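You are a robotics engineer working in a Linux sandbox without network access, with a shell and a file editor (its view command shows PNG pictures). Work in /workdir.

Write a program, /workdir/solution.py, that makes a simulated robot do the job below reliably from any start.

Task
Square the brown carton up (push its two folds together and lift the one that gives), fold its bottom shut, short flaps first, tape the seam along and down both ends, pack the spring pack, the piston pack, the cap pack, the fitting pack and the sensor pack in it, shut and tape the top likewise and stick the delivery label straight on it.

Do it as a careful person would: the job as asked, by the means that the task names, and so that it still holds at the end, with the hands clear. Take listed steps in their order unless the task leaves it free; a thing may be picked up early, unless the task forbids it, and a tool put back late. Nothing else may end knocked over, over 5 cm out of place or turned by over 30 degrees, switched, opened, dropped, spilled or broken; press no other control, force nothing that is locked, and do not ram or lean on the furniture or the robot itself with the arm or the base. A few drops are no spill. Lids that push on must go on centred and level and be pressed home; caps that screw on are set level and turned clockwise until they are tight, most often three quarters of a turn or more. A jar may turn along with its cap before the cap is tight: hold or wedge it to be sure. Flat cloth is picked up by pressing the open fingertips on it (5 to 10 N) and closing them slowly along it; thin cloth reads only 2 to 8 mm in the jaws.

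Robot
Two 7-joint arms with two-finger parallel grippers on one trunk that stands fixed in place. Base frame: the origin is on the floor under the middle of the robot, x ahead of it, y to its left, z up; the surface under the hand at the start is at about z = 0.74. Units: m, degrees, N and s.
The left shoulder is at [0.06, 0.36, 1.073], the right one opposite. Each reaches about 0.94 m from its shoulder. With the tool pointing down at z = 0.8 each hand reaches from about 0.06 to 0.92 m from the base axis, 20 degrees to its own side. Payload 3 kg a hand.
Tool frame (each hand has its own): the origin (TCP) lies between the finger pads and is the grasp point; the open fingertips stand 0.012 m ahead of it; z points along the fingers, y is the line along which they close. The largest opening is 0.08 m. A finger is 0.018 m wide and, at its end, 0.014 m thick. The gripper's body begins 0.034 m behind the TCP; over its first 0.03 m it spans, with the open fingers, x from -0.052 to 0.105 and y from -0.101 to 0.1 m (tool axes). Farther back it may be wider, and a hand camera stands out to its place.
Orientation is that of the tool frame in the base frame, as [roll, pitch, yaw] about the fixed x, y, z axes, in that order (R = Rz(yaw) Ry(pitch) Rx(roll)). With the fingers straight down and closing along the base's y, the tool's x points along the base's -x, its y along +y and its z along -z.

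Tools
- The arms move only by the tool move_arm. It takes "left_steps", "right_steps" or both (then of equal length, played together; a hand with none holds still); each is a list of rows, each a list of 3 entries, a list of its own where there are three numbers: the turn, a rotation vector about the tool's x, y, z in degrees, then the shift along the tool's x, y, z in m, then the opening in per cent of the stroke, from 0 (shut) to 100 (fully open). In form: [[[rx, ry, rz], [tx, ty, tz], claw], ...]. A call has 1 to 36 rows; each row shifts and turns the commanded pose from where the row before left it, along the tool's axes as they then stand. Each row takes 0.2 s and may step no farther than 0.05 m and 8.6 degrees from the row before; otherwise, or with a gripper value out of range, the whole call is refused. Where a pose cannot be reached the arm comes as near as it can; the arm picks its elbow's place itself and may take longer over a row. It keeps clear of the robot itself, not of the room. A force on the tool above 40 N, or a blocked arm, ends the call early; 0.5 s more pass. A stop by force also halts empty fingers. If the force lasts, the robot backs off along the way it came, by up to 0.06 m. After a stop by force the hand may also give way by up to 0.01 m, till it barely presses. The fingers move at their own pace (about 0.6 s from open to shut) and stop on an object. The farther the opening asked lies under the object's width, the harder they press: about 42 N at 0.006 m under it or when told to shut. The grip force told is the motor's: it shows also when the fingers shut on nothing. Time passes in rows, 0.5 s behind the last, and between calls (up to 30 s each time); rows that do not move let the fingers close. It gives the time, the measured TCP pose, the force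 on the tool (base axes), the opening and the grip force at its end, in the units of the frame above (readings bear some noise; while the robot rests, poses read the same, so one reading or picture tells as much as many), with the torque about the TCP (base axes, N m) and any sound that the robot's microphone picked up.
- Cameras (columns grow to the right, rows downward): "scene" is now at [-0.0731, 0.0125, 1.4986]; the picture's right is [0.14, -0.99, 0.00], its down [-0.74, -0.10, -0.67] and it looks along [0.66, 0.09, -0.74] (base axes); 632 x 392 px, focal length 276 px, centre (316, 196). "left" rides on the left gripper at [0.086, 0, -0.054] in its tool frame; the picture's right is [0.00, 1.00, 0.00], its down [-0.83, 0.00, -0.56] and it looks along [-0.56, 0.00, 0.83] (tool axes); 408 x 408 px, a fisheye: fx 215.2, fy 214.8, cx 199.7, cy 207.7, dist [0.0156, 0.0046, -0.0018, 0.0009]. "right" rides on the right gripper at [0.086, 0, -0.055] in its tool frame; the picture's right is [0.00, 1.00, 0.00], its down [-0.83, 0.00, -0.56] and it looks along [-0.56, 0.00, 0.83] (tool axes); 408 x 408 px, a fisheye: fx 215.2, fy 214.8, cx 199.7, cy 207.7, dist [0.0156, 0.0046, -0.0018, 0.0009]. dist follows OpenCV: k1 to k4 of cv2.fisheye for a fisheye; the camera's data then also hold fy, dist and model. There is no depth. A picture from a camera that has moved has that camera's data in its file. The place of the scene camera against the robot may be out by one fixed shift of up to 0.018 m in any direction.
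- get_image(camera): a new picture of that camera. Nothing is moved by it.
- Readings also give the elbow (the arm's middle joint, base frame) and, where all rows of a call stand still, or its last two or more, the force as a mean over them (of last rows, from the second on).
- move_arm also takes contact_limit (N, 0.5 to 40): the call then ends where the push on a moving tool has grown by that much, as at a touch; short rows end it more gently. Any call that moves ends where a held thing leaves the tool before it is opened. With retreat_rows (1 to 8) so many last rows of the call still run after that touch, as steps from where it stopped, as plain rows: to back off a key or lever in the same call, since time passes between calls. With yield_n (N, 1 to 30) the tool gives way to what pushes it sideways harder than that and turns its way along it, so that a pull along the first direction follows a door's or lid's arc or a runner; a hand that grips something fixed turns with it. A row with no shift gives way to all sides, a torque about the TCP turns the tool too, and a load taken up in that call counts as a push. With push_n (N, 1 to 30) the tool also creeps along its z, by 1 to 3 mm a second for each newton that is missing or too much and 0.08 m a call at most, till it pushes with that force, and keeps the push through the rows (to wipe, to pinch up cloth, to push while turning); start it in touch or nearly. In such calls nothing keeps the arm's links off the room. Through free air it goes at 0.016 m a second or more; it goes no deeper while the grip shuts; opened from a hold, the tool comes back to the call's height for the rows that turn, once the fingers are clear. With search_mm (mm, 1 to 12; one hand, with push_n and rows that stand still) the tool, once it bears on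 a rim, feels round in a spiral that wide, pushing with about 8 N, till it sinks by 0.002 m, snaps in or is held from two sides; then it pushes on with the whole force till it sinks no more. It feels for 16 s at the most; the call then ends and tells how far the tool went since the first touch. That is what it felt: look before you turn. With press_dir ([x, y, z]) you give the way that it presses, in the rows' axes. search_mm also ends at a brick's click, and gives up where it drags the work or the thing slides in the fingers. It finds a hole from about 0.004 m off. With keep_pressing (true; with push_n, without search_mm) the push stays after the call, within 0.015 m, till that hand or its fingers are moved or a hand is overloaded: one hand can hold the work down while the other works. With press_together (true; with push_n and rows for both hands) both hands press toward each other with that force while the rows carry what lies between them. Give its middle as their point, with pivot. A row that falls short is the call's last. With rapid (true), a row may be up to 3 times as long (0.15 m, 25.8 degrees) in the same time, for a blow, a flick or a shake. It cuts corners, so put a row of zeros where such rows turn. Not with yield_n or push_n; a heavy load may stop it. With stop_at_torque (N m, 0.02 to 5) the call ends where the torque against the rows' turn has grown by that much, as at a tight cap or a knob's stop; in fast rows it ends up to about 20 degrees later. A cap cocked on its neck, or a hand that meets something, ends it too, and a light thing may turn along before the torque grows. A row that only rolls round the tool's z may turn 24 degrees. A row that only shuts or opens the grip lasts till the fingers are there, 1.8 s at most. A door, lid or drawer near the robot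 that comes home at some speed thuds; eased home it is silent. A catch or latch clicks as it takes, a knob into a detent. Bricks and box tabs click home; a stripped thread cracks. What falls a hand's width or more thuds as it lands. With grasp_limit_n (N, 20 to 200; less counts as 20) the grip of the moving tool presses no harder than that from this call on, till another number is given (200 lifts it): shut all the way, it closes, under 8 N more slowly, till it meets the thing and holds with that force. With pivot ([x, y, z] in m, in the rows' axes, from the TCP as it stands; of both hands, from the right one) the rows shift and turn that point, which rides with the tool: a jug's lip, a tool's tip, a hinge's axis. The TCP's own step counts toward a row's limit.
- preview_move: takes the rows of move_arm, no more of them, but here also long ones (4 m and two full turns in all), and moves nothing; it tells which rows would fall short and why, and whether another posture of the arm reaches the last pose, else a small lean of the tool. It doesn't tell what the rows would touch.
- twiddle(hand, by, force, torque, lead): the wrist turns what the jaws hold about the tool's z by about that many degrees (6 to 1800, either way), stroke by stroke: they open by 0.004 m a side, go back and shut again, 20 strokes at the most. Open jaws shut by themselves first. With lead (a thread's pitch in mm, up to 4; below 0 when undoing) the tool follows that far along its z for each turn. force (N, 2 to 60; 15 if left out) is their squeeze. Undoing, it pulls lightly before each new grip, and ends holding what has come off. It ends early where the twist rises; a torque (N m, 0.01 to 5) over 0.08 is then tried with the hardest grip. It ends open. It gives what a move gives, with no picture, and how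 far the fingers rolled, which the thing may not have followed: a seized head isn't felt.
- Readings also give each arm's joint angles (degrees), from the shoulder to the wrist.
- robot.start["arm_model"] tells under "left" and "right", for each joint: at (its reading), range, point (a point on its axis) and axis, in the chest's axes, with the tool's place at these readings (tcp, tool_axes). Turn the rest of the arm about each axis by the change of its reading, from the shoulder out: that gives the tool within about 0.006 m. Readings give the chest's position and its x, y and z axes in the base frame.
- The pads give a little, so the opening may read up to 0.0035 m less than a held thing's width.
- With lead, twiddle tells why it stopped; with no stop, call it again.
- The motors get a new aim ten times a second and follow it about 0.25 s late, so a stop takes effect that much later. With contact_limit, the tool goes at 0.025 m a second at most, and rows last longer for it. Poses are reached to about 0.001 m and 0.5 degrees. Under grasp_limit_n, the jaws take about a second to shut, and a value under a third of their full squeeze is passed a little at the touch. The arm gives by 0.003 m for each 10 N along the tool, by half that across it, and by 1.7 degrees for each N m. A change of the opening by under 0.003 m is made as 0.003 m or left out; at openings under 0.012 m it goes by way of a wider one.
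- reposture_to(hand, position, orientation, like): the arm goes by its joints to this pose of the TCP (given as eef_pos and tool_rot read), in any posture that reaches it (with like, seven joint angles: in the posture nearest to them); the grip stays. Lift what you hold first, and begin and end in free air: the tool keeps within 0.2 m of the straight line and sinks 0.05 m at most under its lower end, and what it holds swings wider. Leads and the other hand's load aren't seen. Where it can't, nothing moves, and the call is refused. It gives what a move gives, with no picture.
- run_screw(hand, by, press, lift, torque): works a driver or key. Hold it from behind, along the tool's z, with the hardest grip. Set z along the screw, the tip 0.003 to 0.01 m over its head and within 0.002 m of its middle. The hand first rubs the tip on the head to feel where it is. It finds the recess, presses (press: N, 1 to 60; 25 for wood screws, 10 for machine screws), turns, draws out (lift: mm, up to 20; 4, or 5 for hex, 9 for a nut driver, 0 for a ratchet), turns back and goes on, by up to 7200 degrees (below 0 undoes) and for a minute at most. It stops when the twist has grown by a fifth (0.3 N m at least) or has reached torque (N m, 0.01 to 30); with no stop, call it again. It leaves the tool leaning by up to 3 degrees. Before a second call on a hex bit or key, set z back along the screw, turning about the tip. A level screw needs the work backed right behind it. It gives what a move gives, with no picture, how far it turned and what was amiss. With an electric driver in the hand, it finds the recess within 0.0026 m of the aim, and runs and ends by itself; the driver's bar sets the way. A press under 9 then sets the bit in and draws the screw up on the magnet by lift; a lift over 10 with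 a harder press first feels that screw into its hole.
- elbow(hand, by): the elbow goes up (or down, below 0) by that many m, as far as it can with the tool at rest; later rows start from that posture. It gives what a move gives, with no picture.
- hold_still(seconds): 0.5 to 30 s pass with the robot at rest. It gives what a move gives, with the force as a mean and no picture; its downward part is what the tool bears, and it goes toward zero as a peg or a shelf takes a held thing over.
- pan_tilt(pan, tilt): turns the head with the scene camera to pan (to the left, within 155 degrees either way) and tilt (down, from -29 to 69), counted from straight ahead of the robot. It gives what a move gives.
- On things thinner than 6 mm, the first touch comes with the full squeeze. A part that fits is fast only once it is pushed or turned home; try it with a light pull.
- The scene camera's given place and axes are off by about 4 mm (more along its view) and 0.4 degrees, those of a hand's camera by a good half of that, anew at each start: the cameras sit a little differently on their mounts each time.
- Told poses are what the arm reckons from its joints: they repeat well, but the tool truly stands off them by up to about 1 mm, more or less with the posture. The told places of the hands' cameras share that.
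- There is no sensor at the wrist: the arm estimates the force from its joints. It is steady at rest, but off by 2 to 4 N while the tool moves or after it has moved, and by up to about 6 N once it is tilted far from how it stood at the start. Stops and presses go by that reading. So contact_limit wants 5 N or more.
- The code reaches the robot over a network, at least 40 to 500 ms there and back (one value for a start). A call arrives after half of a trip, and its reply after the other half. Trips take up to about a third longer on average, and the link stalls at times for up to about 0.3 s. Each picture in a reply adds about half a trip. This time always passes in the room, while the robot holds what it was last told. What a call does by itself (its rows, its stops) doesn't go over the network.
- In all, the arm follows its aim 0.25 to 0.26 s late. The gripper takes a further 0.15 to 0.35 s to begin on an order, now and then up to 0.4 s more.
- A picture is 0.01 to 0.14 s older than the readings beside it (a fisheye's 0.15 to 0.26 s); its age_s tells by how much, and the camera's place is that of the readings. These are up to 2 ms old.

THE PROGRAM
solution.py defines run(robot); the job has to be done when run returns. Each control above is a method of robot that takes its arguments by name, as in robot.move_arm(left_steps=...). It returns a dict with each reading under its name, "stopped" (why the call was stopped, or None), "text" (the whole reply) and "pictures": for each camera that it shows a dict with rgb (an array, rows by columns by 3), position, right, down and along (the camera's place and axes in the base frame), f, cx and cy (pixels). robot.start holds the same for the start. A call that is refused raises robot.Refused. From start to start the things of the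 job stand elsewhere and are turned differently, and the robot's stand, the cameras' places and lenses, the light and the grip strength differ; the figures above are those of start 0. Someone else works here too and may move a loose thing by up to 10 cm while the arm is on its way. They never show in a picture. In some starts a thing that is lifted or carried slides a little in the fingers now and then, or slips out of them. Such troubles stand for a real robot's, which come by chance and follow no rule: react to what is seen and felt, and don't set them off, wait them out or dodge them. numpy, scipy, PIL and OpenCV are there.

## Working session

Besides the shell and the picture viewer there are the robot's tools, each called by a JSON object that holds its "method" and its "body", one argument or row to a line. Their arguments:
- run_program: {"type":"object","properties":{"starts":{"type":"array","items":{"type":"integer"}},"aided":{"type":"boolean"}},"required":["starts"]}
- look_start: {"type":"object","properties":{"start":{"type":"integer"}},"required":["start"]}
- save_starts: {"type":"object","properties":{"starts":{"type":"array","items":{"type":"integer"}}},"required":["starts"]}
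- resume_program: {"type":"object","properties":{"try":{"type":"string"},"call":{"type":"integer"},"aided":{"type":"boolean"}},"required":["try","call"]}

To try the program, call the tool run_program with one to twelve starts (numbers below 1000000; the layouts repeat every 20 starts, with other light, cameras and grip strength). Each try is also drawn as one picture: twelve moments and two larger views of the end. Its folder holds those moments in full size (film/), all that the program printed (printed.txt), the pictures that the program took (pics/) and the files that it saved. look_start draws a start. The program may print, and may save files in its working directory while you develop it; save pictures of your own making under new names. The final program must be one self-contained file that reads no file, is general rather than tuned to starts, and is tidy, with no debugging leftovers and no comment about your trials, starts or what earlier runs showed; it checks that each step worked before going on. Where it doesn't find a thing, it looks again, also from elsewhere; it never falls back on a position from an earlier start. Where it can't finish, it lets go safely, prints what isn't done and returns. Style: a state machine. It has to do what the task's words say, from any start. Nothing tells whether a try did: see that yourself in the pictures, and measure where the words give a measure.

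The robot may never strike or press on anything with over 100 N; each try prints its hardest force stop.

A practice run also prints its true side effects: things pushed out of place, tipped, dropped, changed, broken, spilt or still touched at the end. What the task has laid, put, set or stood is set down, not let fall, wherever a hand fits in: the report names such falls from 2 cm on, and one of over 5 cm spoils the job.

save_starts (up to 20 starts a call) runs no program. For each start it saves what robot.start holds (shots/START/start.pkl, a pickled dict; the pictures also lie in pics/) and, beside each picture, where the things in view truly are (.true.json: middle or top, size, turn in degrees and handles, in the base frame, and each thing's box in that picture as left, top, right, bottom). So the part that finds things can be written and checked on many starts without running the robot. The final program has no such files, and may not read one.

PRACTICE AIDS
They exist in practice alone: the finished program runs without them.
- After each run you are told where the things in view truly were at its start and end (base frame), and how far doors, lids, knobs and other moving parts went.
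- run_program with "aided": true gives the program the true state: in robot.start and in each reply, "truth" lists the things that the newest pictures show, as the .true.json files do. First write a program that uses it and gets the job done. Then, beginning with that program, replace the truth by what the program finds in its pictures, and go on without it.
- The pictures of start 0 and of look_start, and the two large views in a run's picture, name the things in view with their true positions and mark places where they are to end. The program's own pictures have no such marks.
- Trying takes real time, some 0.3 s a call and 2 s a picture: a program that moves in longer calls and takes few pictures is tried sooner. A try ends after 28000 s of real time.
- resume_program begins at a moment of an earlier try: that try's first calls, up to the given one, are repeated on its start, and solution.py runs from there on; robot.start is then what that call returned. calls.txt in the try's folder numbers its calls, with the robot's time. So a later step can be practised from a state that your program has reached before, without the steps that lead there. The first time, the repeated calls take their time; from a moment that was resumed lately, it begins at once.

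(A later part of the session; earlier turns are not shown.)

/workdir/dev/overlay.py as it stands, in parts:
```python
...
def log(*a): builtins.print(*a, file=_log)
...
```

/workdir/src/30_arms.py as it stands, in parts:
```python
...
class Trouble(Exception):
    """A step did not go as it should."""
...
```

{"method": "run_program", "body": {
  "starts": [65,66,72,40,54,48,49,42],
  "aided": true
}}

```text
start 65: the program ran to its end; ended at 1174 s after 519 calls; force stops 2, the hardest at 40 N; side effects: none; picture: runs/074_start65/film.png
truly, at the start (base frame, m): brown carton middle [0.488, -0.217, 0.742], turned -75.0 degrees; spring pack middle [0.439, -0.04, 0.756], turned 156.0 degrees; brown carton inside top [0.445, -0.228, 0.823], turned -75.0 degrees; piston pack middle [0.486, 0.193, 0.755], turned 164.0 degrees; cap pack middle [0.749, -0.13, 0.761], turned -96.0 degrees; fitting pack middle [0.537, 0.084, 0.755], turned 114.0 degrees; sensor pack middle [0.696, -0.014, 0.758], turned 164.0 degrees; delivery label middle [0.674, 0.149, 0.815], turned -98.0 degrees; label feeder middle [0.7, 0.145, 0.777], turned -98.0 degrees; brown carton back wall middle [0.529, -0.372, 0.751], turned to 178.0 degrees (shut 90.0, open 0.0); brown carton back top flap middle [0.617, -0.348, 0.751], turned to 0.0 degrees (shut 90.0, open 0.0); brown carton back bottom flap middle [0.441, -0.395, 0.751], turned to 0.0 degrees (shut 90.0, open 0.0); brown carton left top flap middle [0.562, -0.156, 0.748], turned to 0.0 degrees (shut 90.0, open 0.0); brown carton front top flap middle [0.576, -0.194, 0.742], turned to 0.0 degrees (shut 90.0, open 0.0); brown carton left wall middle [0.478, -0.178, 0.748], turned to 2.0 degrees (shut 90.0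, open 0.0); brown carton front bottom flap middle [0.4, -0.24, 0.742], turned to 0.0 degrees (shut 90.0, open 0.0)
truly, at the end (base frame, m): brown carton middle [0.569, -0.301, 0.792], turned -180.0 degrees; delivery label middle [0.564, -0.252, 0.845], turned -91.0 degrees; brown carton front top flap middle [0.568, -0.26, 0.843], turned to 90.1 degrees (shut 90.0, open 0.0); red tape gun middle [0.594, -0.575, 0.769], turned 5.0 degrees; brown carton right top flap middle [0.484, -0.218, 0.839], turned to 89.8 degrees (shut 90.0, open 0.0); label feeder middle [0.7, 0.145, 0.777], turned -98.0 degrees; brown carton left top flap middle [0.646, -0.22, 0.839], turned to 89.8 degrees (shut 90.0, open 0.0); brown carton back top flap middle [0.562, -0.178, 0.843], turned to 90.0 degrees (shut 90.0, open 0.0); brown carton right wall middle [0.443, -0.219, 0.792], turned to 87.7 degrees (shut 90.0, open 0.0)
truly, parts that move: brown carton back wall turns from 90 (shut) to 0 (open) degrees: 178 at the start, 46.8 to 178 on the way, 92.3 at the end; brown carton back top flap turns from 90 (shut) to 0 (open) degrees: 0 at the start, -87.8 to 90.3 on the way, 90 at the end; brown carton back bottom flap turns from 90 (shut) to 0 (open) degrees: 0 at the start, -90 to 90.3 on the way, 90 at the end; brown carton left top flap turns from 90 (shut) to 0 (open) degrees: 0 at the start, -1.8 to 90.8 on the way, 89.8 at the end; brown carton front top flap turns from 90 (shut) to 0 (open) degrees: 0 at the start, -88.1 to 90.3 on the way, 90.1 at the end; brown carton left wall turns from 90 (shut) to 0 (open) degrees: 2 at the start, 2 to 133.2 on the way, 87.7 at the end; brown carton front bottom flap turns from 90 (shut) to 0 (open) degrees: 0 at the start, -90.3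 to 90.3 on the way, 90 at the end; brown carton left bottom flap turns from 90 (shut) to 0 (open) degrees: 0 at the start, 0 to 91.2 on the way, 89.7 at the end
[282] Trouble in state pack: the jaws did not close on what they were to hold
[479] Trouble in state label: stopped in row 9 (right hand): the force on the tool passed its limit at 40 N (the readings are from after the stop); the comm
[495] Trouble in state check_label: stopped in row 10 (right hand): the force on the tool passed its limit at 40 N (the readings are from after the stop); t
[519] The job is done.
[519] real 2347 s

start 66: the program ran to its end; ended at 1233 s after 541 calls; force stops 0; side effects: none; picture: runs/074_start66/film.png
truly, at the start (base frame, m): brown carton middle [0.675, -0.24, 0.742], turned -90.0 degrees; spring pack middle [0.702, -0.047, 0.756], turned -79.0 degrees; brown carton inside top [0.63, -0.24, 0.823], turned -90.0 degrees; piston pack middle [0.57, 0.065, 0.755], turned -93.0 degrees; cap pack middle [0.658, 0.065, 0.761], turned -88.0 degrees; fitting pack middle [0.833, -0.071, 0.755], turned -179.0 degrees; sensor pack middle [0.558, 0.151, 0.758], turned -112.0 degrees; delivery label middle [0.765, 0.065, 0.815], turned -90.0 degrees; brown carton front bottom flap middle [0.584, -0.24, 0.742], turned to 0.0 degrees (shut 90.0, open 0.0); brown carton left bottom flap middle [0.588, -0.2, 0.748], turned to 0.0 degrees (shut 90.0, open 0.0); brown carton back bottom flap middle [0.584, -0.4, 0.751], turned to 0.0 degrees (shut 90.0, open 0.0); brown carton left wall middle [0.675, -0.2, 0.748], turned to 2.0 degrees (shut 90.0, open 0.0); brown carton back wall middle [0.675, -0.4, 0.751], turned to 178.0 degrees (shut 90.0, open 0.0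); brown carton left top flap middle [0.762, -0.2, 0.748], turned to 0.0 degrees (shut 90.0, open 0.0); brown carton front top flap middle [0.766, -0.24, 0.742], turned to 0.0 degrees (shut 90.0, open 0.0); brown carton back top flap middle [0.766, -0.4, 0.751], turned to 0.0 degrees (shut 90.0, open 0.0)
truly, at the end (base frame, m): brown carton middle [0.597, -0.262, 0.792], turned -180.0 degrees; delivery label middle [0.593, -0.216, 0.845], turned -90.0 degrees; brown carton front top flap middle [0.597, -0.222, 0.843], turned to 90.1 degrees (shut 90.0, open 0.0); brown carton right top flap middle [0.512, -0.179, 0.839], turned to 89.8 degrees (shut 90.0, open 0.0); red tape gun middle [0.695, -0.628, 0.769], turned 6.0 degrees; brown carton right wall middle [0.471, -0.181, 0.792], turned to 87.7 degrees (shut 90.0, open 0.0)
truly, parts that move: brown carton front bottom flap turns from 90 (shut) to 0 (open) degrees: 0 at the start, -90.5 to 90.3 on the way, 90 at the end; brown carton left bottom flap turns from 90 (shut) to 0 (open) degrees: 0 at the start, 0 to 93 on the way, 89.7 at the end; brown carton back bottom flap turns from 90 (shut) to 0 (open) degrees: 0 at the start, -89.8 to 90.3 on the way, 90 at the end; brown carton left wall turns from 90 (shut) to 0 (open) degrees: 2 at the start, 2 to 133 on the way, 87.7 at the end; brown carton back wall turns from 90 (shut) to 0 (open) degrees: 178 at the start, 47 to 178 on the way, 92.3 at the end; brown carton left top flap turns from 90 (shut) to 0 (open) degrees: 0 at the start, -1.7 to 90.7 on the way, 89.8 at the end; brown carton front top flap turns from 90 (shut) to 0 (open) degrees: 0 at the start, -88.5 to 90.3 on the way, 90.1 at the end; brown carton back top flap turns from 90 (shut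) to 0 (open) degrees: 0 at the start, -88.4 to 90.3 on the way, 90 at the end
[228] Trouble in state tape: the tape does not stick
[541] The job is done.
[541] real 2472 s

start 72: the program ran to its end; ended at 1285 s after 554 calls; force stops 0; side effects: none; picture: runs/074_start72/film.png
truly, at the start (base frame, m): brown carton middle [0.525, -0.09, 0.742], turned -90.0 degrees; spring pack middle [0.416, 0.124, 0.756], turned 85.0 degrees; brown carton inside top [0.48, -0.09, 0.823], turned -90.0 degrees; piston pack middle [0.615, 0.084, 0.755], turned 110.0 degrees; cap pack middle [0.471, 0.22, 0.761], turned 173.0 degrees; fitting pack middle [0.533, 0.123, 0.755], turned 111.0 degrees; sensor pack middle [0.446, 0.303, 0.758], turned -83.0 degrees; delivery label middle [0.615, 0.215, 0.815], turned -90.0 degrees; brown carton left wall middle [0.525, -0.05, 0.748], turned to 2.0 degrees (shut 90.0, open 0.0); brown carton front bottom flap middle [0.434, -0.09, 0.742], turned to 0.0 degrees (shut 90.0, open 0.0); brown carton left bottom flap middle [0.438, -0.05, 0.748], turned to 0.0 degrees (shut 90.0, open 0.0); brown carton back wall middle [0.525, -0.25, 0.751], turned to 178.0 degrees (shut 90.0, open 0.0); brown carton left top flap middle [0.612, -0.05, 0.748], turned to 0.0 degrees (shut 90.0, open 0.0); brown carton front top flap middle [0.616, -0.09, 0.742], turned to 0.0 degrees (shut 90.0, open 0.0); brown carton back bottom flap middle [0.434, -0.25, 0.751], turned to 0.0 degrees (shut 90.0, open 0.0); label feeder middle [0.641, 0.215, 0.777], turned -90.0 degrees
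truly, at the end (base frame, m): brown carton middle [0.585, -0.262, 0.792], turned 180.0 degrees; delivery label middle [0.576, -0.219, 0.845], turned -90.0 degrees; red tape gun middle [0.546, -0.479, 0.769], turned 6.0 degrees; label feeder middle [0.641, 0.215, 0.777], turned -90.0 degrees; brown carton front top flap middle [0.585, -0.221, 0.843], turned to 90.0 degrees (shut 90.0, open 0.0); brown carton right top flap middle [0.501, -0.179, 0.839], turned to 89.7 degrees (shut 90.0, open 0.0); brown carton right wall middle [0.46, -0.18, 0.792], turned to 87.8 degrees (shut 90.0, open 0.0)
truly, parts that move: brown carton left wall turns from 90 (shut) to 0 (open) degrees: 2 at the start, 2 to 132.7 on the way, 87.8 at the end; brown carton front bottom flap turns from 90 (shut) to 0 (open) degrees: 0 at the start, -90.7 to 90.3 on the way, 90 at the end; brown carton left bottom flap turns from 90 (shut) to 0 (open) degrees: 0 at the start, 0 to 90.5 on the way, 89.7 at the end; brown carton back wall turns from 90 (shut) to 0 (open) degrees: 178 at the start, 47.3 to 178 on the way, 92.2 at the end; brown carton left top flap turns from 90 (shut) to 0 (open) degrees: 0 at the start, -1.6 to 90.4 on the way, 89.7 at the end; brown carton front top flap turns from 90 (shut) to 0 (open) degrees: 0 at the start, -83.1 to 90.3 on the way, 90 at the end; brown carton back bottom flap turns from 90 (shut) to 0 (open) degrees: 0 at the start, -89.8 to 90.3 on the way, 90 at the end; brown carton back top flap turns from 90 (shut) to 0 (open) degrees: 0 at the start, -85.9 to 90.3 on the way, 90 at the end
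[15] Trouble in state clear: the jaws did not close on what they were to hold
[554] The job is done.
[554] real 2580 s

start 40: the program ran to its end; ended at 1020 s after 476 calls; force stops 0; side effects: none; picture: runs/074_start40/film.png
truly, at the start (base frame, m): brown carton middle [0.575, -0.09, 0.742], turned -90.0 degrees; spring pack middle [0.46, 0.203, 0.756], turned -167.0 degrees; brown carton inside top [0.53, -0.09, 0.823], turned -90.0 degrees; piston pack middle [0.478, 0.272, 0.755], turned -2.0 degrees; cap pack middle [0.558, 0.215, 0.761], turned -88.0 degrees; fitting pack middle [0.587, 0.091, 0.755], turned -94.0 degrees; sensor pack middle [0.688, 0.087, 0.758], turned -177.0 degrees; delivery label middle [0.665, 0.215, 0.815], turned -90.0 degrees; brown carton back wall middle [0.575, -0.25, 0.751], turned to 178.0 degrees (shut 90.0, open 0.0); brown carton back top flap middle [0.666, -0.25, 0.751], turned to 0.0 degrees (shut 90.0, open 0.0); brown carton back bottom flap middle [0.484, -0.25, 0.751], turned to 0.0 degrees (shut 90.0, open 0.0); label feeder middle [0.691, 0.215, 0.777], turned -90.0 degrees; brown carton front top flap middle [0.666, -0.09, 0.742], turned to 0.0 degrees (shut 90.0, open 0.0); red tape gun middle [0.594, -0.478, 0.769], turned 5.0 degrees; brown carton left wall middle [0.575, -0.05, 0.748], turned to 2.0 degrees (shut 90.0, open 0.0); brown carton left top flap middle [0.662, -0.05, 0.748], turned to 0.0 degrees (shut 90.0, open 0.0)
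truly, at the end (base frame, m): brown carton middle [0.586, -0.264, 0.792], turned -180.0 degrees; delivery label middle [0.582, -0.218, 0.845], turned -90.0 degrees; red tape gun middle [0.595, -0.478, 0.769], turned 5.0 degrees; label feeder middle [0.691, 0.215, 0.777], turned -90.0 degrees; brown carton front top flap middle [0.586, -0.223, 0.843], turned to 90.1 degrees (shut 90.0, open 0.0); brown carton right top flap middle [0.501, -0.181, 0.839], turned to 89.8 degrees (shut 90.0, open 0.0); brown carton right wall middle [0.46, -0.182, 0.792], turned to 87.7 degrees (shut 90.0, open 0.0)
truly, parts that move: brown carton back wall turns from 90 (shut) to 0 (open) degrees: 178 at the start, 47 to 178 on the way, 92.3 at the end; brown carton back top flap turns from 90 (shut) to 0 (open) degrees: 0 at the start, -88.1 to 90.3 on the way, 90.1 at the end; brown carton back bottom flap turns from 90 (shut) to 0 (open) degrees: 0 at the start, -90.1 to 90.3 on the way, 90 at the end; brown carton front top flap turns from 90 (shut) to 0 (open) degrees: 0 at the start, -88.2 to 90.3 on the way, 90.1 at the end; brown carton left wall turns from 90 (shut) to 0 (open) degrees: 2 at the start, 2 to 133 on the way, 87.7 at the end; brown carton left top flap turns from 90 (shut) to 0 (open) degrees: 0 at the start, -1.5 to 90.6 on the way, 89.8 at the end; brown carton left bottom flap turns from 90 (shut) to 0 (open) degrees: 0 at the start, 0 to 90.8 on the way, 89.7 at the end; brown carton front bottom flap turns from 90 (shut) to 0 (open) degrees: 0 at the start, -90.2 to 90.3 on the way, 90 at the end
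[476] The job is done.
[476] real 2064 s

start 54: the program ran to its end; ended at 1159 s after 558 calls; force stops 0; side effects: none; picture: runs/074_start54/film.png
truly, at the start (base frame, m): brown carton middle [0.581, -0.228, 0.742], turned -94.0 degrees; spring pack middle [0.476, -0.021, 0.756], turned 32.0 degrees; brown carton inside top [0.537, -0.225, 0.823], turned -94.0 degrees; piston pack middle [0.487, 0.242, 0.755], turned -56.0 degrees; cap pack middle [0.542, 0.122, 0.761], turned -102.0 degrees; fitting pack middle [0.46, 0.095, 0.755], turned 150.0 degrees; sensor pack middle [0.643, -0.012, 0.758], turned 119.0 degrees; delivery label middle [0.672, 0.116, 0.815], turned -66.0 degrees; brown carton back wall middle [0.571, -0.388, 0.751], turned to 178.0 degrees (shut 90.0, open 0.0); brown carton back bottom flap middle [0.48, -0.382, 0.751], turned to 0.0 degrees (shut 90.0, open 0.0); brown carton back top flap middle [0.662, -0.394, 0.751], turned to 0.0 degrees (shut 90.0, open 0.0); brown carton front bottom flap middle [0.49, -0.222, 0.742], turned to 0.0 degrees (shut 90.0, open 0.0); label feeder middle [0.696, 0.127, 0.777], turned -66.0 degrees; brown carton left wall middle [0.584, -0.188, 0.748], turned to 2.0 degrees (shut 90.0, open 0.0); brown carton left bottom flap middle [0.497, -0.182, 0.748], turned to 0.0 degrees (shut 90.0, open 0.0); brown carton front top flap middle [0.672, -0.234, 0.742], turned to 0.0 degrees (shut 90.0, open 0.0)
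truly, at the end (base frame, m): brown carton middle [0.557, -0.311, 0.792], turned -180.0 degrees; delivery label middle [0.554, -0.265, 0.845], turned -90.0 degrees; brown carton front top flap middle [0.557, -0.271, 0.843], turned to 90.1 degrees (shut 90.0, open 0.0); red tape gun middle [0.596, -0.576, 0.769], turned 5.0 degrees; brown carton right top flap middle [0.473, -0.229, 0.839], turned to 89.8 degrees (shut 90.0, open 0.0); brown carton left top flap middle [0.635, -0.231, 0.839], turned to 89.8 degrees (shut 90.0, open 0.0); label feeder middle [0.696, 0.127, 0.777], turned -66.0 degrees; brown carton back top flap middle [0.551, -0.189, 0.843], turned to 90.1 degrees (shut 90.0, open 0.0); brown carton right wall middle [0.432, -0.23, 0.792], turned to 88.0 degrees (shut 90.0, open 0.0)
truly, parts that move: brown carton back wall turns from 90 (shut) to 0 (open) degrees: 178 at the start, 47 to 178 on the way, 92 at the end; brown carton back bottom flap turns from 90 (shut) to 0 (open) degrees: 0 at the start, -89.9 to 90.3 on the way, 89.9 at the end; brown carton back top flap turns from 90 (shut) to 0 (open) degrees: 0 at the start, -84.6 to 90.3 on the way, 90.1 at the end; brown carton front bottom flap turns from 90 (shut) to 0 (open) degrees: 0 at the start, -90.5 to 90.3 on the way, 90 at the end; brown carton left wall turns from 90 (shut) to 0 (open) degrees: 2 at the start, 2 to 133 on the way, 88 at the end; brown carton left bottom flap turns from 90 (shut) to 0 (open) degrees: 0 at the start, 0 to 91.5 on the way, 89.7 at the end; brown carton front top flap turns from 90 (shut) to 0 (open) degrees: 0 at the start, -83 to 90.3 on the way, 90.1 at the end; brown carton left top flap turns from 90 (shut) to 0 (open) degrees: 0 at the start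, -1.5 to 90.8 on the way, 89.8 at the end
[558] The job is done.
[558] real 2235 s

start 48: the program ran to its end; ended at 1052 s after 496 calls; force stops 2, the hardest at 43 N; side effects: sp carton back top is still touched; sp carton front top is still touched; picture: runs/074_start48/film.png
truly, at the start (base frame, m): brown carton middle [0.774, -0.212, 0.742], turned -89.0 degrees; spring pack middle [0.567, 0.096, 0.756], turned -109.0 degrees; brown carton inside top [0.729, -0.213, 0.823], turned -89.0 degrees; piston pack middle [0.612, 0.22, 0.755], turned 73.0 degrees; cap pack middle [0.66, 0.062, 0.761], turned 75.0 degrees; fitting pack middle [0.658, -0.043, 0.755], turned -154.0 degrees; sensor pack middle [0.579, -0.147, 0.758], turned 139.0 degrees; delivery label middle [0.77, 0.056, 0.815], turned -74.0 degrees; brown carton back bottom flap middle [0.685, -0.374, 0.751], turned to 0.0 degrees (shut 90.0, open 0.0); label feeder middle [0.795, 0.063, 0.777], turned -74.0 degrees; brown carton front bottom flap middle [0.683, -0.214, 0.742], turned to 0.0 degrees (shut 90.0, open 0.0); brown carton right bottom flap middle [0.689, -0.414, 0.745], turned to -0.0 degrees (shut 90.0, open 0.0); brown carton left bottom flap middle [0.686, -0.173, 0.748], turned to 0.0 degrees (shut 90.0, open 0.0); brown carton back wall middle [0.776, -0.372, 0.751], turned to 178.0 degrees (shut 90.0, open 0.0); brown carton left wall middle [0.773, -0.172, 0.748], turned to 2.0 degrees (shut 90.0, open 0.0); red tape gun middle [0.693, -0.578, 0.769], turned 5.0 degrees
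truly, at the end (base frame, m): brown carton middle [0.63, -0.277, 0.793], turned -160.0 degrees; brown carton inside top [0.601, -0.201, 0.748], turned -160.0 degrees; cap pack middle [0.62, -0.204, 0.765], turned 108.0 degrees; sensor pack middle [0.562, -0.227, 0.825], turned -73.0 degrees; delivery label middle [0.77, 0.056, 0.815], turned -74.0 degrees; brown carton right top flap middle [0.525, -0.229, 0.843], turned to 85.0 degrees (shut 90.0, open 0.0); brown carton front top flap middle [0.623, -0.259, 0.879], turned to 29.3 degrees (shut 90.0, open 0.0); brown carton back top flap middle [0.582, -0.145, 0.877], turned to 33.6 degrees (shut 90.0, open 0.0); brown carton right wall middle [0.487, -0.242, 0.793], turned to 90.2 degrees (shut 90.0, open 0.0); brown carton back wall middle [0.574, -0.124, 0.793], turned to 89.8 degrees (shut 90.0, open 0.0); brown carton left top flap middle [0.678, -0.172, 0.842], turned to 85.7 degrees (shut 90.0, open 0.0); red tape gun middle [0.696, -0.577, 0.769], turned 6.0 degrees; brown carton front bottom flap middle [0.616, -0.239, 0.742], turned to 89.9 degrees (shut 90.0, open 0.0); brown carton left bottom flap middle [0.678, -0.172, 0.746], turned to 89.7 degrees (shut 90.0, open 0.0); label feeder middle [0.795, 0.063, 0.777], turned -74.0 degrees
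truly, parts that move: brown carton back bottom flap turns from 90 (shut) to 0 (open) degrees: 0 at the start, -90.1 to 90.3 on the way, 89.9 at the end; brown carton front bottom flap turns from 90 (shut) to 0 (open) degrees: 0 at the start, -90.1 to 90.3 on the way, 89.9 at the end; brown carton right bottom flap turns from 90 (shut) to 0 (open) degrees: -0 at the start, -0 to 90.6 on the way, 89.7 at the end; brown carton left bottom flap turns from 90 (shut) to 0 (open) degrees: 0 at the start, 0 to 91.3 on the way, 89.7 at the end; brown carton back wall turns from 90 (shut) to 0 (open) degrees: 178 at the start, 46.7 to 178 on the way, 89.8 at the end; brown carton left wall turns from 90 (shut) to 0 (open) degrees: 2 at the start, 2 to 133.3 on the way, 90.1 at the end; brown carton back top flap turns from 90 (shut) to 0 (open) degrees: 0 at the start, -88.2 to 73 on the way, 33.6 at the end; brown carton front top flap turns from 90 (shut) to 0 (open) degrees: 0 at the start, -86.8 to 65.8 on the way, 29.3 at the end
[340] Trouble in state pack: the sensor pack does not go into the box
[366] Trouble in state pack: the sensor pack was not found
[390] Trouble in state pack: the sensor pack was not found
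[414] Trouble in state pack: the sensor pack was not found
[476] Trouble in state tape: stopped in row 8 (left hand): the force on the tool passed its limit at 41 N (the readings are from after the stop); the comman
[496] HALT stopped in row 8 (left hand): the force on the tool passed its limit at 43 N (the readings are from after the stop); the commanded pose is now th
[496] halted
[496] real 1985 s

start 49: the program ran to its end; ended at 1013 s after 441 calls; force stops 0; side effects: none; picture: runs/074_start49/film.png
truly, at the start (base frame, m): brown carton middle [0.712, -0.165, 0.742], turned -96.0 degrees; spring pack middle [0.546, 0.051, 0.756], turned -63.0 degrees; brown carton inside top [0.667, -0.16, 0.823], turned -96.0 degrees; piston pack middle [0.572, 0.272, 0.755], turned -100.0 degrees; cap pack middle [0.656, 0.199, 0.761], turned -68.0 degrees; fitting pack middle [0.551, 0.148, 0.755], turned 10.0 degrees; sensor pack middle [0.72, 0.018, 0.758], turned 82.0 degrees; delivery label middle [0.865, 0.069, 0.815], turned -83.0 degrees; brown carton back bottom flap middle [0.606, -0.315, 0.751], turned to 0.0 degrees (shut 90.0, open 0.0); brown carton front bottom flap middle [0.621, -0.156, 0.742], turned to 0.0 degrees (shut 90.0, open 0.0); brown carton back wall middle [0.696, -0.324, 0.751], turned to 178.0 degrees (shut 90.0, open 0.0); brown carton left bottom flap middle [0.629, -0.116, 0.748], turned to 0.0 degrees (shut 90.0, open 0.0); brown carton left wall middle [0.716, -0.125, 0.748], turned to 2.0 degrees (shut 90.0, open 0.0); label feeder middle [0.891, 0.072, 0.777], turned -83.0 degrees; brown carton back top flap middle [0.787, -0.333, 0.751], turned to 0.0 degrees (shut 90.0, open 0.0); red tape gun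 middle [0.694, -0.528, 0.769], turned 5.0 degrees
truly, at the end (base frame, m): brown carton middle [0.595, -0.261, 0.792], turned -179.0 degrees; delivery label middle [0.596, -0.216, 0.845], turned -90.0 degrees; brown carton front top flap middle [0.594, -0.221, 0.843], turned to 90.1 degrees (shut 90.0, open 0.0); red tape gun middle [0.695, -0.528, 0.769], turned 5.0 degrees; brown carton right top flap middle [0.51, -0.179, 0.839], turned to 89.8 degrees (shut 90.0, open 0.0); brown carton right wall middle [0.469, -0.181, 0.792], turned to 87.7 degrees (shut 90.0, open 0.0)
truly, parts that move: brown carton back bottom flap turns from 90 (shut) to 0 (open) degrees: 0 at the start, -89.4 to 90.3 on the way, 90 at the end; brown carton front bottom flap turns from 90 (shut) to 0 (open) degrees: 0 at the start, -90.7 to 90.3 on the way, 90 at the end; brown carton back wall turns from 90 (shut) to 0 (open) degrees: 178 at the start, 46.4 to 178 on the way, 92.3 at the end; brown carton left bottom flap turns from 90 (shut) to 0 (open) degrees: 0 at the start, 0 to 90.8 on the way, 89.7 at the end; brown carton left wall turns from 90 (shut) to 0 (open) degrees: 2 at the start, 2 to 133.6 on the way, 87.7 at the end; brown carton back top flap turns from 90 (shut) to 0 (open) degrees: 0 at the start, -87.8 to 90.3 on the way, 90 at the end; brown carton front top flap turns from 90 (shut) to 0 (open) degrees: 0 at the start, -88 to 90.3 on the way, 90.1 at the end; brown carton left top flap turns from 90 (shut) to 0 (open) degrees: 0 at the start, -1.5 to 90.6 on the way, 89.8 at the end
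[441] The job is done.
[441] real 2025 s

start 42: the program ran to its end; ended at 1101 s after 498 calls; force stops 0; side effects: none; picture: runs/074_start42/film.png
truly, at the start (base frame, m): brown carton middle [0.615, -0.161, 0.742], turned -86.0 degrees; spring pack middle [0.501, -0.001, 0.756], turned -85.0 degrees; brown carton inside top [0.571, -0.163, 0.823], turned -86.0 degrees; piston pack middle [0.496, 0.17, 0.755], turned 104.0 degrees; cap pack middle [0.633, 0.18, 0.761], turned -95.0 degrees; fitting pack middle [0.62, 0.019, 0.755], turned 17.0 degrees; sensor pack middle [0.813, 0.016, 0.758], turned -169.0 degrees; delivery label middle [0.729, 0.196, 0.815], turned -90.0 degrees; label feeder middle [0.755, 0.196, 0.777], turned -90.0 degrees; brown carton back bottom flap middle [0.534, -0.326, 0.751], turned to 0.0 degrees (shut 90.0, open 0.0); brown carton front bottom flap middle [0.524, -0.166, 0.742], turned to 0.0 degrees (shut 90.0, open 0.0); brown carton left bottom flap middle [0.525, -0.126, 0.748], turned to 0.0 degrees (shut 90.0, open 0.0); brown carton back wall middle [0.625, -0.32, 0.751], turned to 178.0 degrees (shut 90.0, open 0.0); brown carton left wall middle [0.613, -0.12, 0.748], turned to 2.0 degrees (shut 90.0, open 0.0); brown carton back top flap middle [0.717, -0.314, 0.751], turned to 0.0 degrees (shut 90.0, open 0.0); brown carton front top flap middle [0.706, -0.155, 0.742], turned to 0.0 degrees (shut 90.0, open 0.0)
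truly, at the end (base frame, m): brown carton middle [0.583, -0.262, 0.792], turned 180.0 degrees; delivery label middle [0.584, -0.215, 0.845], turned -90.0 degrees; red tape gun middle [0.646, -0.528, 0.769], turned 6.0 degrees; brown carton front top flap middle [0.583, -0.221, 0.843], turned to 90.1 degrees (shut 90.0, open 0.0); brown carton right top flap middle [0.5, -0.179, 0.839], turned to 89.8 degrees (shut 90.0, open 0.0); label feeder middle [0.755, 0.196, 0.777], turned -90.0 degrees; brown carton right wall middle [0.46, -0.18, 0.792], turned to 88.7 degrees (shut 90.0, open 0.0)
truly, parts that move: brown carton back bottom flap turns from 90 (shut) to 0 (open) degrees: 0 at the start, -90.4 to 90.3 on the way, 90 at the end; brown carton front bottom flap turns from 90 (shut) to 0 (open) degrees: 0 at the start, -90.1 to 90.3 on the way, 90 at the end; brown carton left bottom flap turns from 90 (shut) to 0 (open) degrees: 0 at the start, 0 to 91.4 on the way, 89.7 at the end; brown carton back wall turns from 90 (shut) to 0 (open) degrees: 178 at the start, 46.6 to 178 on the way, 91.3 at the end; brown carton left wall turns from 90 (shut) to 0 (open) degrees: 2 at the start, 2 to 133.4 on the way, 88.7 at the end; brown carton back top flap turns from 90 (shut) to 0 (open) degrees: 0 at the start, -88.3 to 90.3 on the way, 90.1 at the end; brown carton front top flap turns from 90 (shut) to 0 (open) degrees: 0 at the start, -87.9 to 90.3 on the way, 90.1 at the end; brown carton left top flap turns from 90 (shut) to 0 (open) degrees: 0 at the start, -1.5 to 90.5 on the way, 89.8 at the end
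[28] Trouble in state clear: the jaws did not close on what they were to hold
[498] The job is done.
[498] real 2103 s
```

```bash
cd /workdir; grep -n "==== pack" runs/074_start48/log.txt | head -3; ./lg 074_start48 258 350 | grep -v "go_both>travel\|pick:" | cut -c1-250
```

```text
330:==== pack (call 267, real 1268 s)
348:==== pack (call 282, real 1306 s)
367:==== pack (call 297, real 1348 s)
# /workdir/runs/074_start48
258 576s :1778 L(622,-100,903)F(-6,-1,-1) miss2/1 o3.3/27N R(557,-262,904)F(5,2,1) o3.2/27N C=(592,-263,793)y179t90 
259 581s bend:1781 L(625,-39,921) o3.4/27N q(-40,94,78,111,17,20,-26) R(557,-322,922) miss2/1 o3.4/27N C=(593,-262,868)y179t90 C_back_T=-88 C_front_T=-87
260 583s bend:1784 L(624,-58,888)F(-2,3,6) o3.3/27N R(556,-303,888)F(2,-2,3) o3.2/27N C=(592,-263,792)y179t90 C_back_T=-43 C_front_T=-42
261 586s jaws:1786 L(623,-58,888) R(556,-302,887)
262 587s :1788 L(625,-19,931) R(557,-342,932)
==== inspect (call 262, real 1257 s)
264 593s reposture_to ease>reposture:1794 L(504,-78,1140)
 SEE carton (589,-179)y-1.3 (93.0,-44.1,-44.2,-0.4,1.3) q0.98
==== pack (call 267, real 1268 s)
 SEE spring pack (541,129)y69.9 0.032
273 606s grip>jaws:2068 L(541,129,769) o43.9/27N
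275 612s go>travel:2071 L(557,-190,875) o43.9/27N q(46,48,-5,76,38,61,114) spring=(552,-189,863)y-92t20
276 613s :2072 L(557,-190,842) o43.9/26N spring=(552,-189,830)y-92t20
277 616s :2073 L(545,-190,786) o43.9/26N q(42,61,-2,68,40,65,114) spring=(539,-189,774)y-92t28
278 618s jaws:2075 L(546,-190,786)F(3,-1,0) q(42,61,-2,68,40,65,114) spring=(535,-186,763)y-95
279 620s :2077 L(557,-191,939) q(45,44,-4,76,35,66,118)
 SEE spring pack (534,-191)y82.8 0.032
==== pack (call 282, real 1306 s)
 SEE piston pack (611,220)y73.2 0.03
288 633s grip>jaws:2068 L(612,220,767) o49.6/27N
290 638s go>travel:2071 L(602,-192,874) o49.6/28N piston=(602,-191,862)y89
291 640s :2072 L(602,-191,822) o49.6/27N piston=(602,-190,810)y89
292 644s :2073 L(561,-190,784)F(4,-1,-1) o49.6/27N spring=(501,-185,763)y-95 piston=(557,-189,772)y89t18
293 646s jaws:2075 L(561,-190,784)F(4,-2,-1) piston=(552,-190,762)y89t8
294 648s :2077 L(602,-192,939) q(50,42,-9,81,32,46,113)
 SEE spring pack (496,-190)y85.9 0.032
 SEE piston pack (553,-191)y87.4 0.03
==== pack (call 297, real 1348 s)
 SEE cap pack (598,49)y73.1 0.042
303 662s grip>jaws:2068 L(597,49,779) o44.9/27N
305 666s go>travel:2071 L(604,-191,885) o44.9/27N cap=(604,-191,868)y89
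306 668s :2072 L(604,-190,838) o44.9/27N cap=(604,-190,821)y89
307 672s :2073 L(608,-191,789)F(3,-1,6) miss5/0 o44.9/27N spring=(495,-185,763)y-91 piston=(544,-190,763)y89t7 cap=(607,-190,772)y89
308 674s jaws:2075 L(608,-191,791) miss6/0 spring=(493,-185,763)y-90 piston=(542,-190,762)y90t3 cap=(606,-190,766)y89t4 C_left_T=-4
309 677s :2077 L(604,-190,939) q(49,42,-8,81,31,46,114) piston=(541,-190,762)y90 C_left_T=-1
 SEE spring pack (488,-190)y91.1 0.032
 SEE piston pack (540,-191)y88.4 0.03
 SEE cap pack (604,-191)y89.7 0.042
==== pack (call 312, real 1392 s)
 SEE fitting pack (701,170)y-19.5 0.03
319 697s grip>jaws:2068 L(702,169,767) o41.8/27N
321 706s go>travel:2071 L(586,-111,968) o41.8/27N fitting=(589,-111,956)y31t10
322 709s go>travel:2071 L(554,-191,875) miss2/1 o41.8/27N q(46,50,-6,74,41,65,114) fitting=(549,-188,864)y89t23
323 710s :2072 L(553,-190,859) o41.8/27N q(45,51,-6,74,41,64,113) fitting=(548,-187,848)y88t23
324 713s :2073 L(554,-190,814) o41.8/27N fitting=(549,-187,803)y89t23
325 714s jaws:2075 L(554,-190,814) fitting=(541,-188,792)y88
326 717s :2077 L(554,-190,941) q(45,44,-6,74,38,70,118)
 SEE fitting pack (541,-189)y89.0 0.03
==== pack (call 329, real 1444 s)
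 SEE sensor pack (760,231)y135.7 0.036
335 732s grip>jaws:2068 L(760,230,773) o39.6/27N
337 740s go>travel:2071 L(552,-190,878) o39.6/27N q(48,50,-10,74,43,67,113) sensor=(546,-188,864)y-91t23
338 741s :2072 L(552,-190,862) o39.6/27N sensor=(546,-188,848)y-91t23
339 743s :2073 L(554,-190,845)F(4,-0,-0) miss27/0 o39.6/26N q(48,53,-9,73,44,64,112) STOP row 1 (left hand): touchi sensor=(548,-188,831)y-91t23
!!!! Trouble in state pack: the sensor pack does not go into the box
341 744s lower_load:1524 L(554,-190,845) miss85/0 o39.6/27N q(48,53,-9,73,44,64,112) STOP row 1 (left hand): touchi
342 746s release>jaws:1524 L(552,-190,845) piston=(542,-190,762)y90t3 fitting=(542,-188,792)y88t3 sensor=(543,-188,825)y-91t3
343 747s release:1524 L(564,-179,870) R(500,-500,1101) piston=(542,-190,762)y90 fitting=(539,-188,792)y88 sensor=(539,-188,825)y-92
344 752s go>travel:1524 L(499,260,1101)
345 753s go>travel:1524 R(500,-500,1100)
346 754s go>travel:1524 L(499,259,1101) miss2/0
==== pack (call 346, real 1501 s)
 SEE sensor pack None None
350 765s find_lost_packs>look_round:2057 L(570,120,1101) R(570,-280,1100)
```

```bash
cd /workdir && ./lg 074_start65 466 500 | cut -c1-230; ./lg 074_start65 276 290 | cut -c1-200;  ./lg 074_start66 214 232 | cut -c1-200
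```

```text
# /workdir/runs/074_start65
466 1060s reposture_to ease>reposture:2127 L(530,166,945) o0.5/12N
467 1063s go>travel:2131 L(559,-252,952)F(-3,3,2) o0.5/11N delivery_label=(581,-252,911)y-91t63
468 1068s :2132 L(526,-252,869) o0.5/12N delivery_label=(570,-252,862)y-91t5
469 1070s reposture_to swing_out>reposture:2133 R(500,-500,1100)
470 1076s go>travel:2134 R(632,-270,902)F(1,4,2)
471 1078s :2135 R(608,-256,860)F(1,3,8) miss2/1
472 1080s :2136 L(539,-253,879) delivery_label=(571,-252,862)y-91t9
473 1082s :2137 L(489,-253,896) delivery_label=(564,-252,846)y-91t3
474 1084s :2138 L(488,-93,905)
475 1088s go>travel:2139 L(500,261,1100)
476 1089s :2140 R(608,-256,880)F(1,4,2) miss3/1 delivery_label=(564,-252,845)y-91
477 1093s rub:2141 R(595,-251,880) miss2/0
478 1095s rub:2141 R(556,-251,859)F(-2,3,5) miss22/0 q(-11,18,21,130,0,40,-140) STOP row 9 (right hand): the force on the tool passed its limit at 40 N (the readings are from after the
!!!! Trouble in state label: row 9 (right hand): the force on the tool passed its limit at 40 N (the readings are from after the stop)
480 1096s release:1524 L(500,260,1100) R(561,-254,889)F(1,4,-0)
481 1098s go>travel:1524 L(500,260,1100)
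482 1103s go>travel:1524 R(501,-501,1100)
483 1104s go>travel:1524 L(500,260,1100)
==== check_label (call 483, real 2242 s)
484 1108s go_both>travel:2153 L(474,-114,1140) R(476,-321,1140)F(-2,2,2)
485 1111s reposture_to ease>reposture:2153 L(474,-114,1140)
 SEE carton (562,-218)y-0.0 (92.4,102.1,94.6,90.0,91.8) q0.91
 SEE stuck label (562,-253)y-1.2 goal (562,-254)y-0.0
491 1119s go_both>travel:2159 L(500,260,1102) R(594,-250,897)
492 1122s rub:2160 R(594,-251,881)
493 1125s rub:2160 R(556,-250,881)
494 1128s rub:2160 R(517,-249,859)F(-2,3,1) miss22/0 q(3,12,9,138,8,38,-144) STOP row 10 (right hand): the force on the tool passed its limit at 40 N (the readings are from after th
!!!! Trouble in state check_label: row 10 (right hand): the force on the tool passed its limit at 40 N (the readings are from after the stop)
496 1129s release:1524 L(500,260,1101) R(522,-252,888)F(-1,4,-1)
497 1131s go>travel:1524 L(500,260,1100)
498 1136s go>travel:1524 R(500,-500,1100)
499 1137s go>travel:1524 L(500,260,1100)
==== check_label (call 499, real 2290 s)
500 1140s go_both>travel:2153 L(475,-114,1140) R(476,-322,1140)
# /workdir/runs/074_start65
 SEE piston pack (482,193)y163.8 0.03
277 624s pick:2068 L(483,193,797) piston=(468,150,755)y166
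278 626s pick:2068 L(482,193,767) piston=(449,104,755)y167
279 629s grip>jaws:2068 L(482,193,767) o0.0/10N
280 630s grip>jaws:2068 L(482,193,767) o0.0/11N
281 632s grip>jaws:2068 L(482,193,767) o0.0/10N
!!!! Trouble in state pack: the jaws did not close on what they were to hold
283 633s release:1524 L(493,190,794) o0.0/10N R(500,-500,1100)
284 636s go>travel:1524 L(499,261,1100)
285 637s go>travel:1524 R(500,-500,1100)
286 639s go>travel:1524 L(499,260,1100)
==== pack (call 286, real 1347 s)
287 641s go_both>travel:2068 L(482,193,896) R(500,-500,1101)
 SEE piston pack (445,103)y166.1 0.03
==== pack (call 289, real 1354 s)
290 646s go_both>travel:2068 L(444,103,898) R(500,-500,1100)
# /workdir/runs/074_start66
214 466s take_gun:1973 R(655,-649,791) o21.8/44N
215 472s skim:1974 R(678,-384,962)F(-0,-0,-4) o21.8/44N red_tape_gun=(691,-355,925)y25t91
216 474s :1975 R(678,-384,1148)F(0,-0,-7) o21.8/44N red_tape_gun=(691,-355,1111)y24t91
217 477s roll:1976 R(724,-154,1099)F(1,1,-4) miss2/0 o21.8/44N red_tape_gun=(741,-124,1065)y22t90
218 478s tack>roll:1977 R(722,-154,1064)F(1,2,-5) miss2/0 o21.8/44N red_tape_gun=(739,-125,1029)y22t90
219 480s tack>roll:1977 R(706,-162,1065)F(6,4,-5) miss5/2 o21.9/44N C=(626,-276,873)y21t90 red_tape_gun=(726,-132,1032)y23t92
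220 482s tack>roll:1977 R(736,-149,1066)F(0,1,-6) o21.8/44N C=(627,-275,871)y21t90 red_tape_gun=(752,-120,1029)y26t91
221 484s tack>roll:1977 R(721,-155,1067)F(6,2,-4) miss4/2 o21.8/44N red_tape_gun=(738,-126,1031)y24t91
222 485s tack>roll:1977 R(706,-160,1066)F(1,0,-4) o21.8/44N red_tape_gun=(727,-128,1035)y23t91
223 487s tack>roll:1977 R(690,-166,1067)F(7,3,-5) miss4/2 o21.9/44N C=(626,-276,873)y21t90 red_tape_gun=(714,-135,1037)y22t92
224 488s tack>roll:1977 R(722,-155,1071)F(0,0,-4) miss2/0 o21.8/44N C=(627,-275,871)y21t90 red_tape_gun=(740,-124,1037)y24t91
225 491s tack>roll:1977 R(705,-162,1072)F(6,4,-4) miss4/2 o21.8/44N red_tape_gun=(725,-131,1038)y23t91
226 492s tack>roll:1977 R(752,-144,1075)F(2,1,-5) miss2/0 o21.8/44N red_tape_gun=(764,-116,1035)y30t91
227 494s tack>roll:1977 R(736,-150,1076)F(6,4,-5) miss4/2 o21.8/44N red_tape_gun=(749,-122,1038)y26t91
!!!! Trouble in state tape: the tape does not stick
229 499s return_gun:1524 R(678,-384,961)F(0,1,-5) o21.8/44N red_tape_gun=(692,-355,923)y25t91
230 504s return_gun>skim:1524 R(658,-648,792)F(-2,0,-3) o21.8/44N red_tape_gun=(697,-627,769)y6
231 505s return_gun:1524 R(658,-650,792)F(-1,1,-3) miss27/0 o21.8/44N q(-56,45,28,109,-26,18,-19) STOP row 1 (right hand): touch C_front_B=85 C_back_B=86
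232 507s return_gun>jaws:1524 R(658,-650,792)
```

```bash
cd /workdir && ./lg 074_start66 204 215 | cut -c1-200; ./lg 074_start66 232 262 | cut -c1-200; grep -h "take_gun:" runs/074*/log.txt | cut -c1-140
```

```text
# /workdir/runs/074_start66
 SEE carton (600,-201)y20.4 (87.6,48.1,43.9,86.0,79.9) q0.96
205 445s go>travel:1967 R(657,-648,936)
 SEE gun (690,-630)y4.9 1
208 450s reposture_to swing_out>reposture:1970 R(657,-648,936)
209 453s go>travel:1971 L(531,-226,1015)
210 457s :1972 L(531,-227,939)F(2,-2,15) miss7/1 C_front_B=89 C_back_B=90
211 458s go>travel:1973 R(655,-649,807)
212 461s take_gun>take_handle:1973 R(655,-649,767)
213 463s grip>jaws:1973 R(655,-649,767) o21.9/43N
214 466s take_gun:1973 R(655,-649,791) o21.8/44N
215 472s skim:1974 R(678,-384,962)F(-0,-0,-4) o21.8/44N red_tape_gun=(691,-355,925)y25t91
# /workdir/runs/074_start66
232 507s return_gun>jaws:1524 R(658,-650,792)
233 508s return_gun:1524 R(656,-648,896)
234 509s release:1524 L(521,-231,967) miss4/0 R(648,-648,926) C=(620,-279,872)y21t90 C_front_B=62 C_back_B=63
235 513s go>travel:1524 L(499,260,1097) miss3/0 C_front_B=52 C_back_B=53
236 515s go>travel:1524 R(501,-499,1100)
237 517s go>travel:1524 L(500,260,1097) miss3/0
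==== restore_gun (call 237, real 1079 s)
238 519s go>travel:1932 R(657,-648,937)
 SEE gun (694,-630)y6.0 1
==== check_seam (call 240, real 1085 s)
241 524s go_both>travel:1999 L(483,-134,1136) miss4/0 R(555,-329,1142)
242 530s reposture_to ease>reposture:1999 R(555,-329,1142) miss2/1
 SEE carton (592,-204)y20.2 (87.4,56.7,55.3,88.9,85.2) q0.93
==== tape (call 245, real 1105 s)
246 536s go>travel:1967 R(657,-648,935)
 SEE gun (694,-630)y6.0 1
249 541s reposture_to swing_out>reposture:1970 R(658,-648,936)
250 544s go>travel:1971 L(523,-229,1015)
251 548s :1972 L(523,-231,939)F(3,0,12) miss6/1 C_front_B=89 C_back_B=90
252 550s go>travel:1973 R(659,-650,807)
253 552s take_gun>take_handle:1973 R(659,-649,767)
254 554s grip>jaws:1973 R(659,-649,767) o21.9/44N
255 556s take_gun:1973 R(658,-650,791)F(-0,-0,-6) o21.9/44N red_tape_gun=(697,-629,793)y6
256 561s skim:1974 R(668,-386,961)F(0,1,-5) o21.9/44N red_tape_gun=(690,-381,924)y18t90
257 564s :1975 R(668,-386,1147)F(-0,1,-5) o21.9/44N red_tape_gun=(690,-381,1109)y19t90
258 566s roll:1976 R(714,-156,1097)F(1,2,-4) o21.9/44N red_tape_gun=(741,-149,1062)y20t90
259 568s tack>roll:1977 R(711,-157,1062)F(0,1,-5) o21.9/44N red_tape_gun=(738,-150,1027)y20t90
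260 570s tack>roll:1977 R(696,-163,1064)F(9,4,-3) miss3/3 o22.1/44N C=(618,-279,873)y21t90 red_tape_gun=(725,-155,1030)y20t90
261 571s tack>roll:1977 R(727,-152,1064)F(1,0,-6) o21.9/44N C=(619,-278,871)y21t90 red_tape_gun=(750,-146,1027)y19t90
262 573s tack>roll:1977 R(711,-158,1066)F(7,3,-4) miss3/2 o22.1/43N {'heard': 'rip'} red_tape_gun=(736,-151,1029)y19t90
188 380s  take_gun:1973 R(557,-500,792)F(0,-2,-4) o21.8/36N red_tape_gun=(594,-479,794)y5
397 828s  take_gun:1973 R(558,-498,793)F(-0,0,-4) o21.8/36N red_tape_gun=(597,-478,794)y5
208 425s  take_gun:1973 R(606,-549,792)F(0,-1,-8) o21.9/36N red_tape_gun=(644,-529,794)y5
420 902s  take_gun:1973 R(608,-548,792)F(1,-2,-5) o21.9/36N red_tape_gun=(646,-527,793)y5
193 410s  take_gun:1973 R(652,-598,792)F(-0,1,-4) o21.9/27N red_tape_gun=(693,-578,794)y5
156 352s  take_gun:1973 R(657,-550,792)F(-0,-2,-4) o21.8/35N red_tape_gun=(694,-530,794)y4 C_front_B=88
365 819s  take_gun:1973 R(656,-550,792)F(-1,1,-5) o21.8/36N red_tape_gun=(694,-530,794)y4
273 502s  take_gun:1973 R(556,-599,792)F(0,-0,-6) o22.1/21N red_tape_gun=(593,-579,794)y5
483 970s  take_gun:1973 R(556,-598,792)F(1,-1,-5) o22.1/22N red_tape_gun=(597,-577,793)y5t1
184 400s  take_gun:1973 R(555,-598,792)F(-1,1,-4) o21.9/39N red_tape_gun=(594,-577,795)y5
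412 920s  take_gun:1973 R(559,-592,792)F(-2,3,-4) o21.9/39N red_tape_gun=(597,-572,794)y5
214 466s  take_gun:1973 R(655,-649,791) o21.8/44N 
255 556s  take_gun:1973 R(658,-650,791)F(-0,-0,-6) o21.9/44N red_tape_gun=(697,-629,793)y6
465 1032s  take_gun:1973 R(656,-652,793)F(0,-0,-6) o21.9/44N red_tape_gun=(694,-630,794)y6
173 382s  take_gun:1973 R(502,-501,792)F(1,-1,-4) o22.0/23N red_tape_gun=(543,-479,793)y5
383 852s  take_gun:1973 R(506,-505,791)F(2,-1,-5) o22.0/23N red_tape_gun=(548,-482,793)y6
430 972s  take_gun:1973 R(504,-502,791)F(2,-1,-4) o22.0/23N red_tape_gun=(545,-479,793)y6
477 1092s  take_gun:1973 R(501,-503,792)F(2,-1,-4) o22.0/23N red_tape_gun=(543,-480,794)y6
```

```bash
cd /workdir && cat > st <<'E'
#!/bin/bash
# state sequence of runs
for d in $(ls -d runs/$1*); do echo "$d: $(grep -E '^====|SEE tape|^!!!! Tr' $d/log.txt | sed -E 's/^==== (\w+) \(call ([0-9]+).*/\1:\2/; s/ +SEE tape //; s/^!!!! Trouble.*/TROUBLE/' | awk -F: '{if($1==p && $1!="tape"){printf ",%s",$2}else{printf " %s",$0}; p=$1}' | sed -E 's/inspect:[0-9]+ //g')"; done
E
chmod +x st; ./st 074; python3 dev/ends.py 074_start72 074_start65 074_start66 074_start40 074_start54 074_start49 074_start42
```

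```text
runs/074_start40:  survey:0 clear:8,21,34,47,57,60,73 align:73,82 crack:86 align:93 square:97 align:103 stand:107 splay:113 crease:131 crease:141 shut:151 tape:170 check_seam:215 (1.00,1.00,1.00) turn_over:228 splay:246 pack:263,278,293,308,323,338 crease:342 crease:352 shut:362 tape:379 check_seam:422 (1.00,1.00,1.00) label:435 check_label:465
runs/074_start42:  survey:0 clear:8,21 TROUBLE clear:32,35,48,61,71,84,94 align:94,103 crack:107 align:114 square:118 align:124 stand:128 splay:134 crease:152 crease:162 shut:172 tape:190 check_seam:235 (0.97,1.00,1.00) turn_over:248 splay:266 pack:283,298,313,328,343,347,362 crease:366 crease:376 shut:386 tape:402 check_seam:445 (0.98,0.97,1.00) label:458 check_label:487
runs/074_start48:  survey:0 clear:8,21,34,44,57,70 align:70,79,88 crack:92 align:99 square:103 align:109 stand:113 splay:119 crease:137 crease:147 shut:157 tape:175 check_seam:219 (1.00,1.00,1.00) turn_over:232 splay:250 pack:267,282,297,312,329 TROUBLE pack:346 TROUBLE pack:370 TROUBLE pack:394 TROUBLE pack:418,421 crease:425 crease:435 shut:445 tape:461 TROUBLE restore_gun:481 check_seam:484 tape:489
runs/074_start49:  survey:0 clear:8,21,34 align:34,43,52 crack:56 align:63 square:67 align:73 stand:77 splay:83 crease:101 crease:111 shut:121 tape:138 check_seam:183 (1.00,1.00,1.00) turn_over:195 splay:213 pack:230,246,261,276,291,306 crease:310 crease:320 shut:330 tape:347 check_seam:390 (1.00,1.00,1.00) label:403 check_label:431
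runs/074_start54:  survey:0 clear:8,21,34,44,54,64,74,84,94,104,114,124,134,144,157 align:157,166 crack:170 align:177 square:181 align:187 stand:191 splay:197 crease:216 crease:227 shut:238 tape:255 check_seam:300 (0.98,0.95,1.00) turn_over:313 splay:331 pack:348,363,378,394,409,424 crease:428 crease:438 shut:448 tape:464 check_seam:507 (0.97,0.97,1.00) label:520 check_label:548
runs/074_start65:  survey:0 clear:8,21,34,47,57,70 align:70,80 crack:84 align:91 square:95 align:101 stand:105 splay:111 crease:128 crease:138 shut:148 tape:166 check_seam:210 (1.00,1.00,1.00) turn_over:223 splay:241 pack:258,273 TROUBLE pack:286,289,304,319,336,353 crease:357 crease:367 shut:377 tape:394 check_seam:437 (1.00,1.00,1.00) label:450 TROUBLE check_label:483 TROUBLE check_label:499,509
runs/074_start66:  survey:0 clear:8,21,34,44,57,67,77,90 align:90,99,109 crack:113 align:120 square:124 align:130 stand:134 splay:140 crease:158 crease:168 shut:178 tape:196 TROUBLE restore_gun:237 check_seam:240 tape:245 check_seam:281 (1.00,1.00,1.00) turn_over:294 splay:312 pack:329,344,359,374,391,406 crease:410 crease:420 shut:430 tape:447 check_seam:490 (1.00,1.00,1.00) label:503 check_label:531
runs/074_start72:  survey:0 clear:8 TROUBLE clear:19,22,35,48 align:48,57,66 crack:70 align:77 square:81 align:87 stand:92 splay:98 crease:116 crease:126 shut:136 tape:155 check_seam:198 (0.97,1.00,1.00) turn_over:211 splay:229 pack:246,249,264,279,294,309,324 crease:328 crease:338 shut:348 tape:365 check_seam:407 (0.83,1.00,1.00) tape:420 check_seam:454 (0.87,1.00,1.00) tape:467 check_seam:501 (0.85,1.00,1.00) label:514 check_label:544
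```

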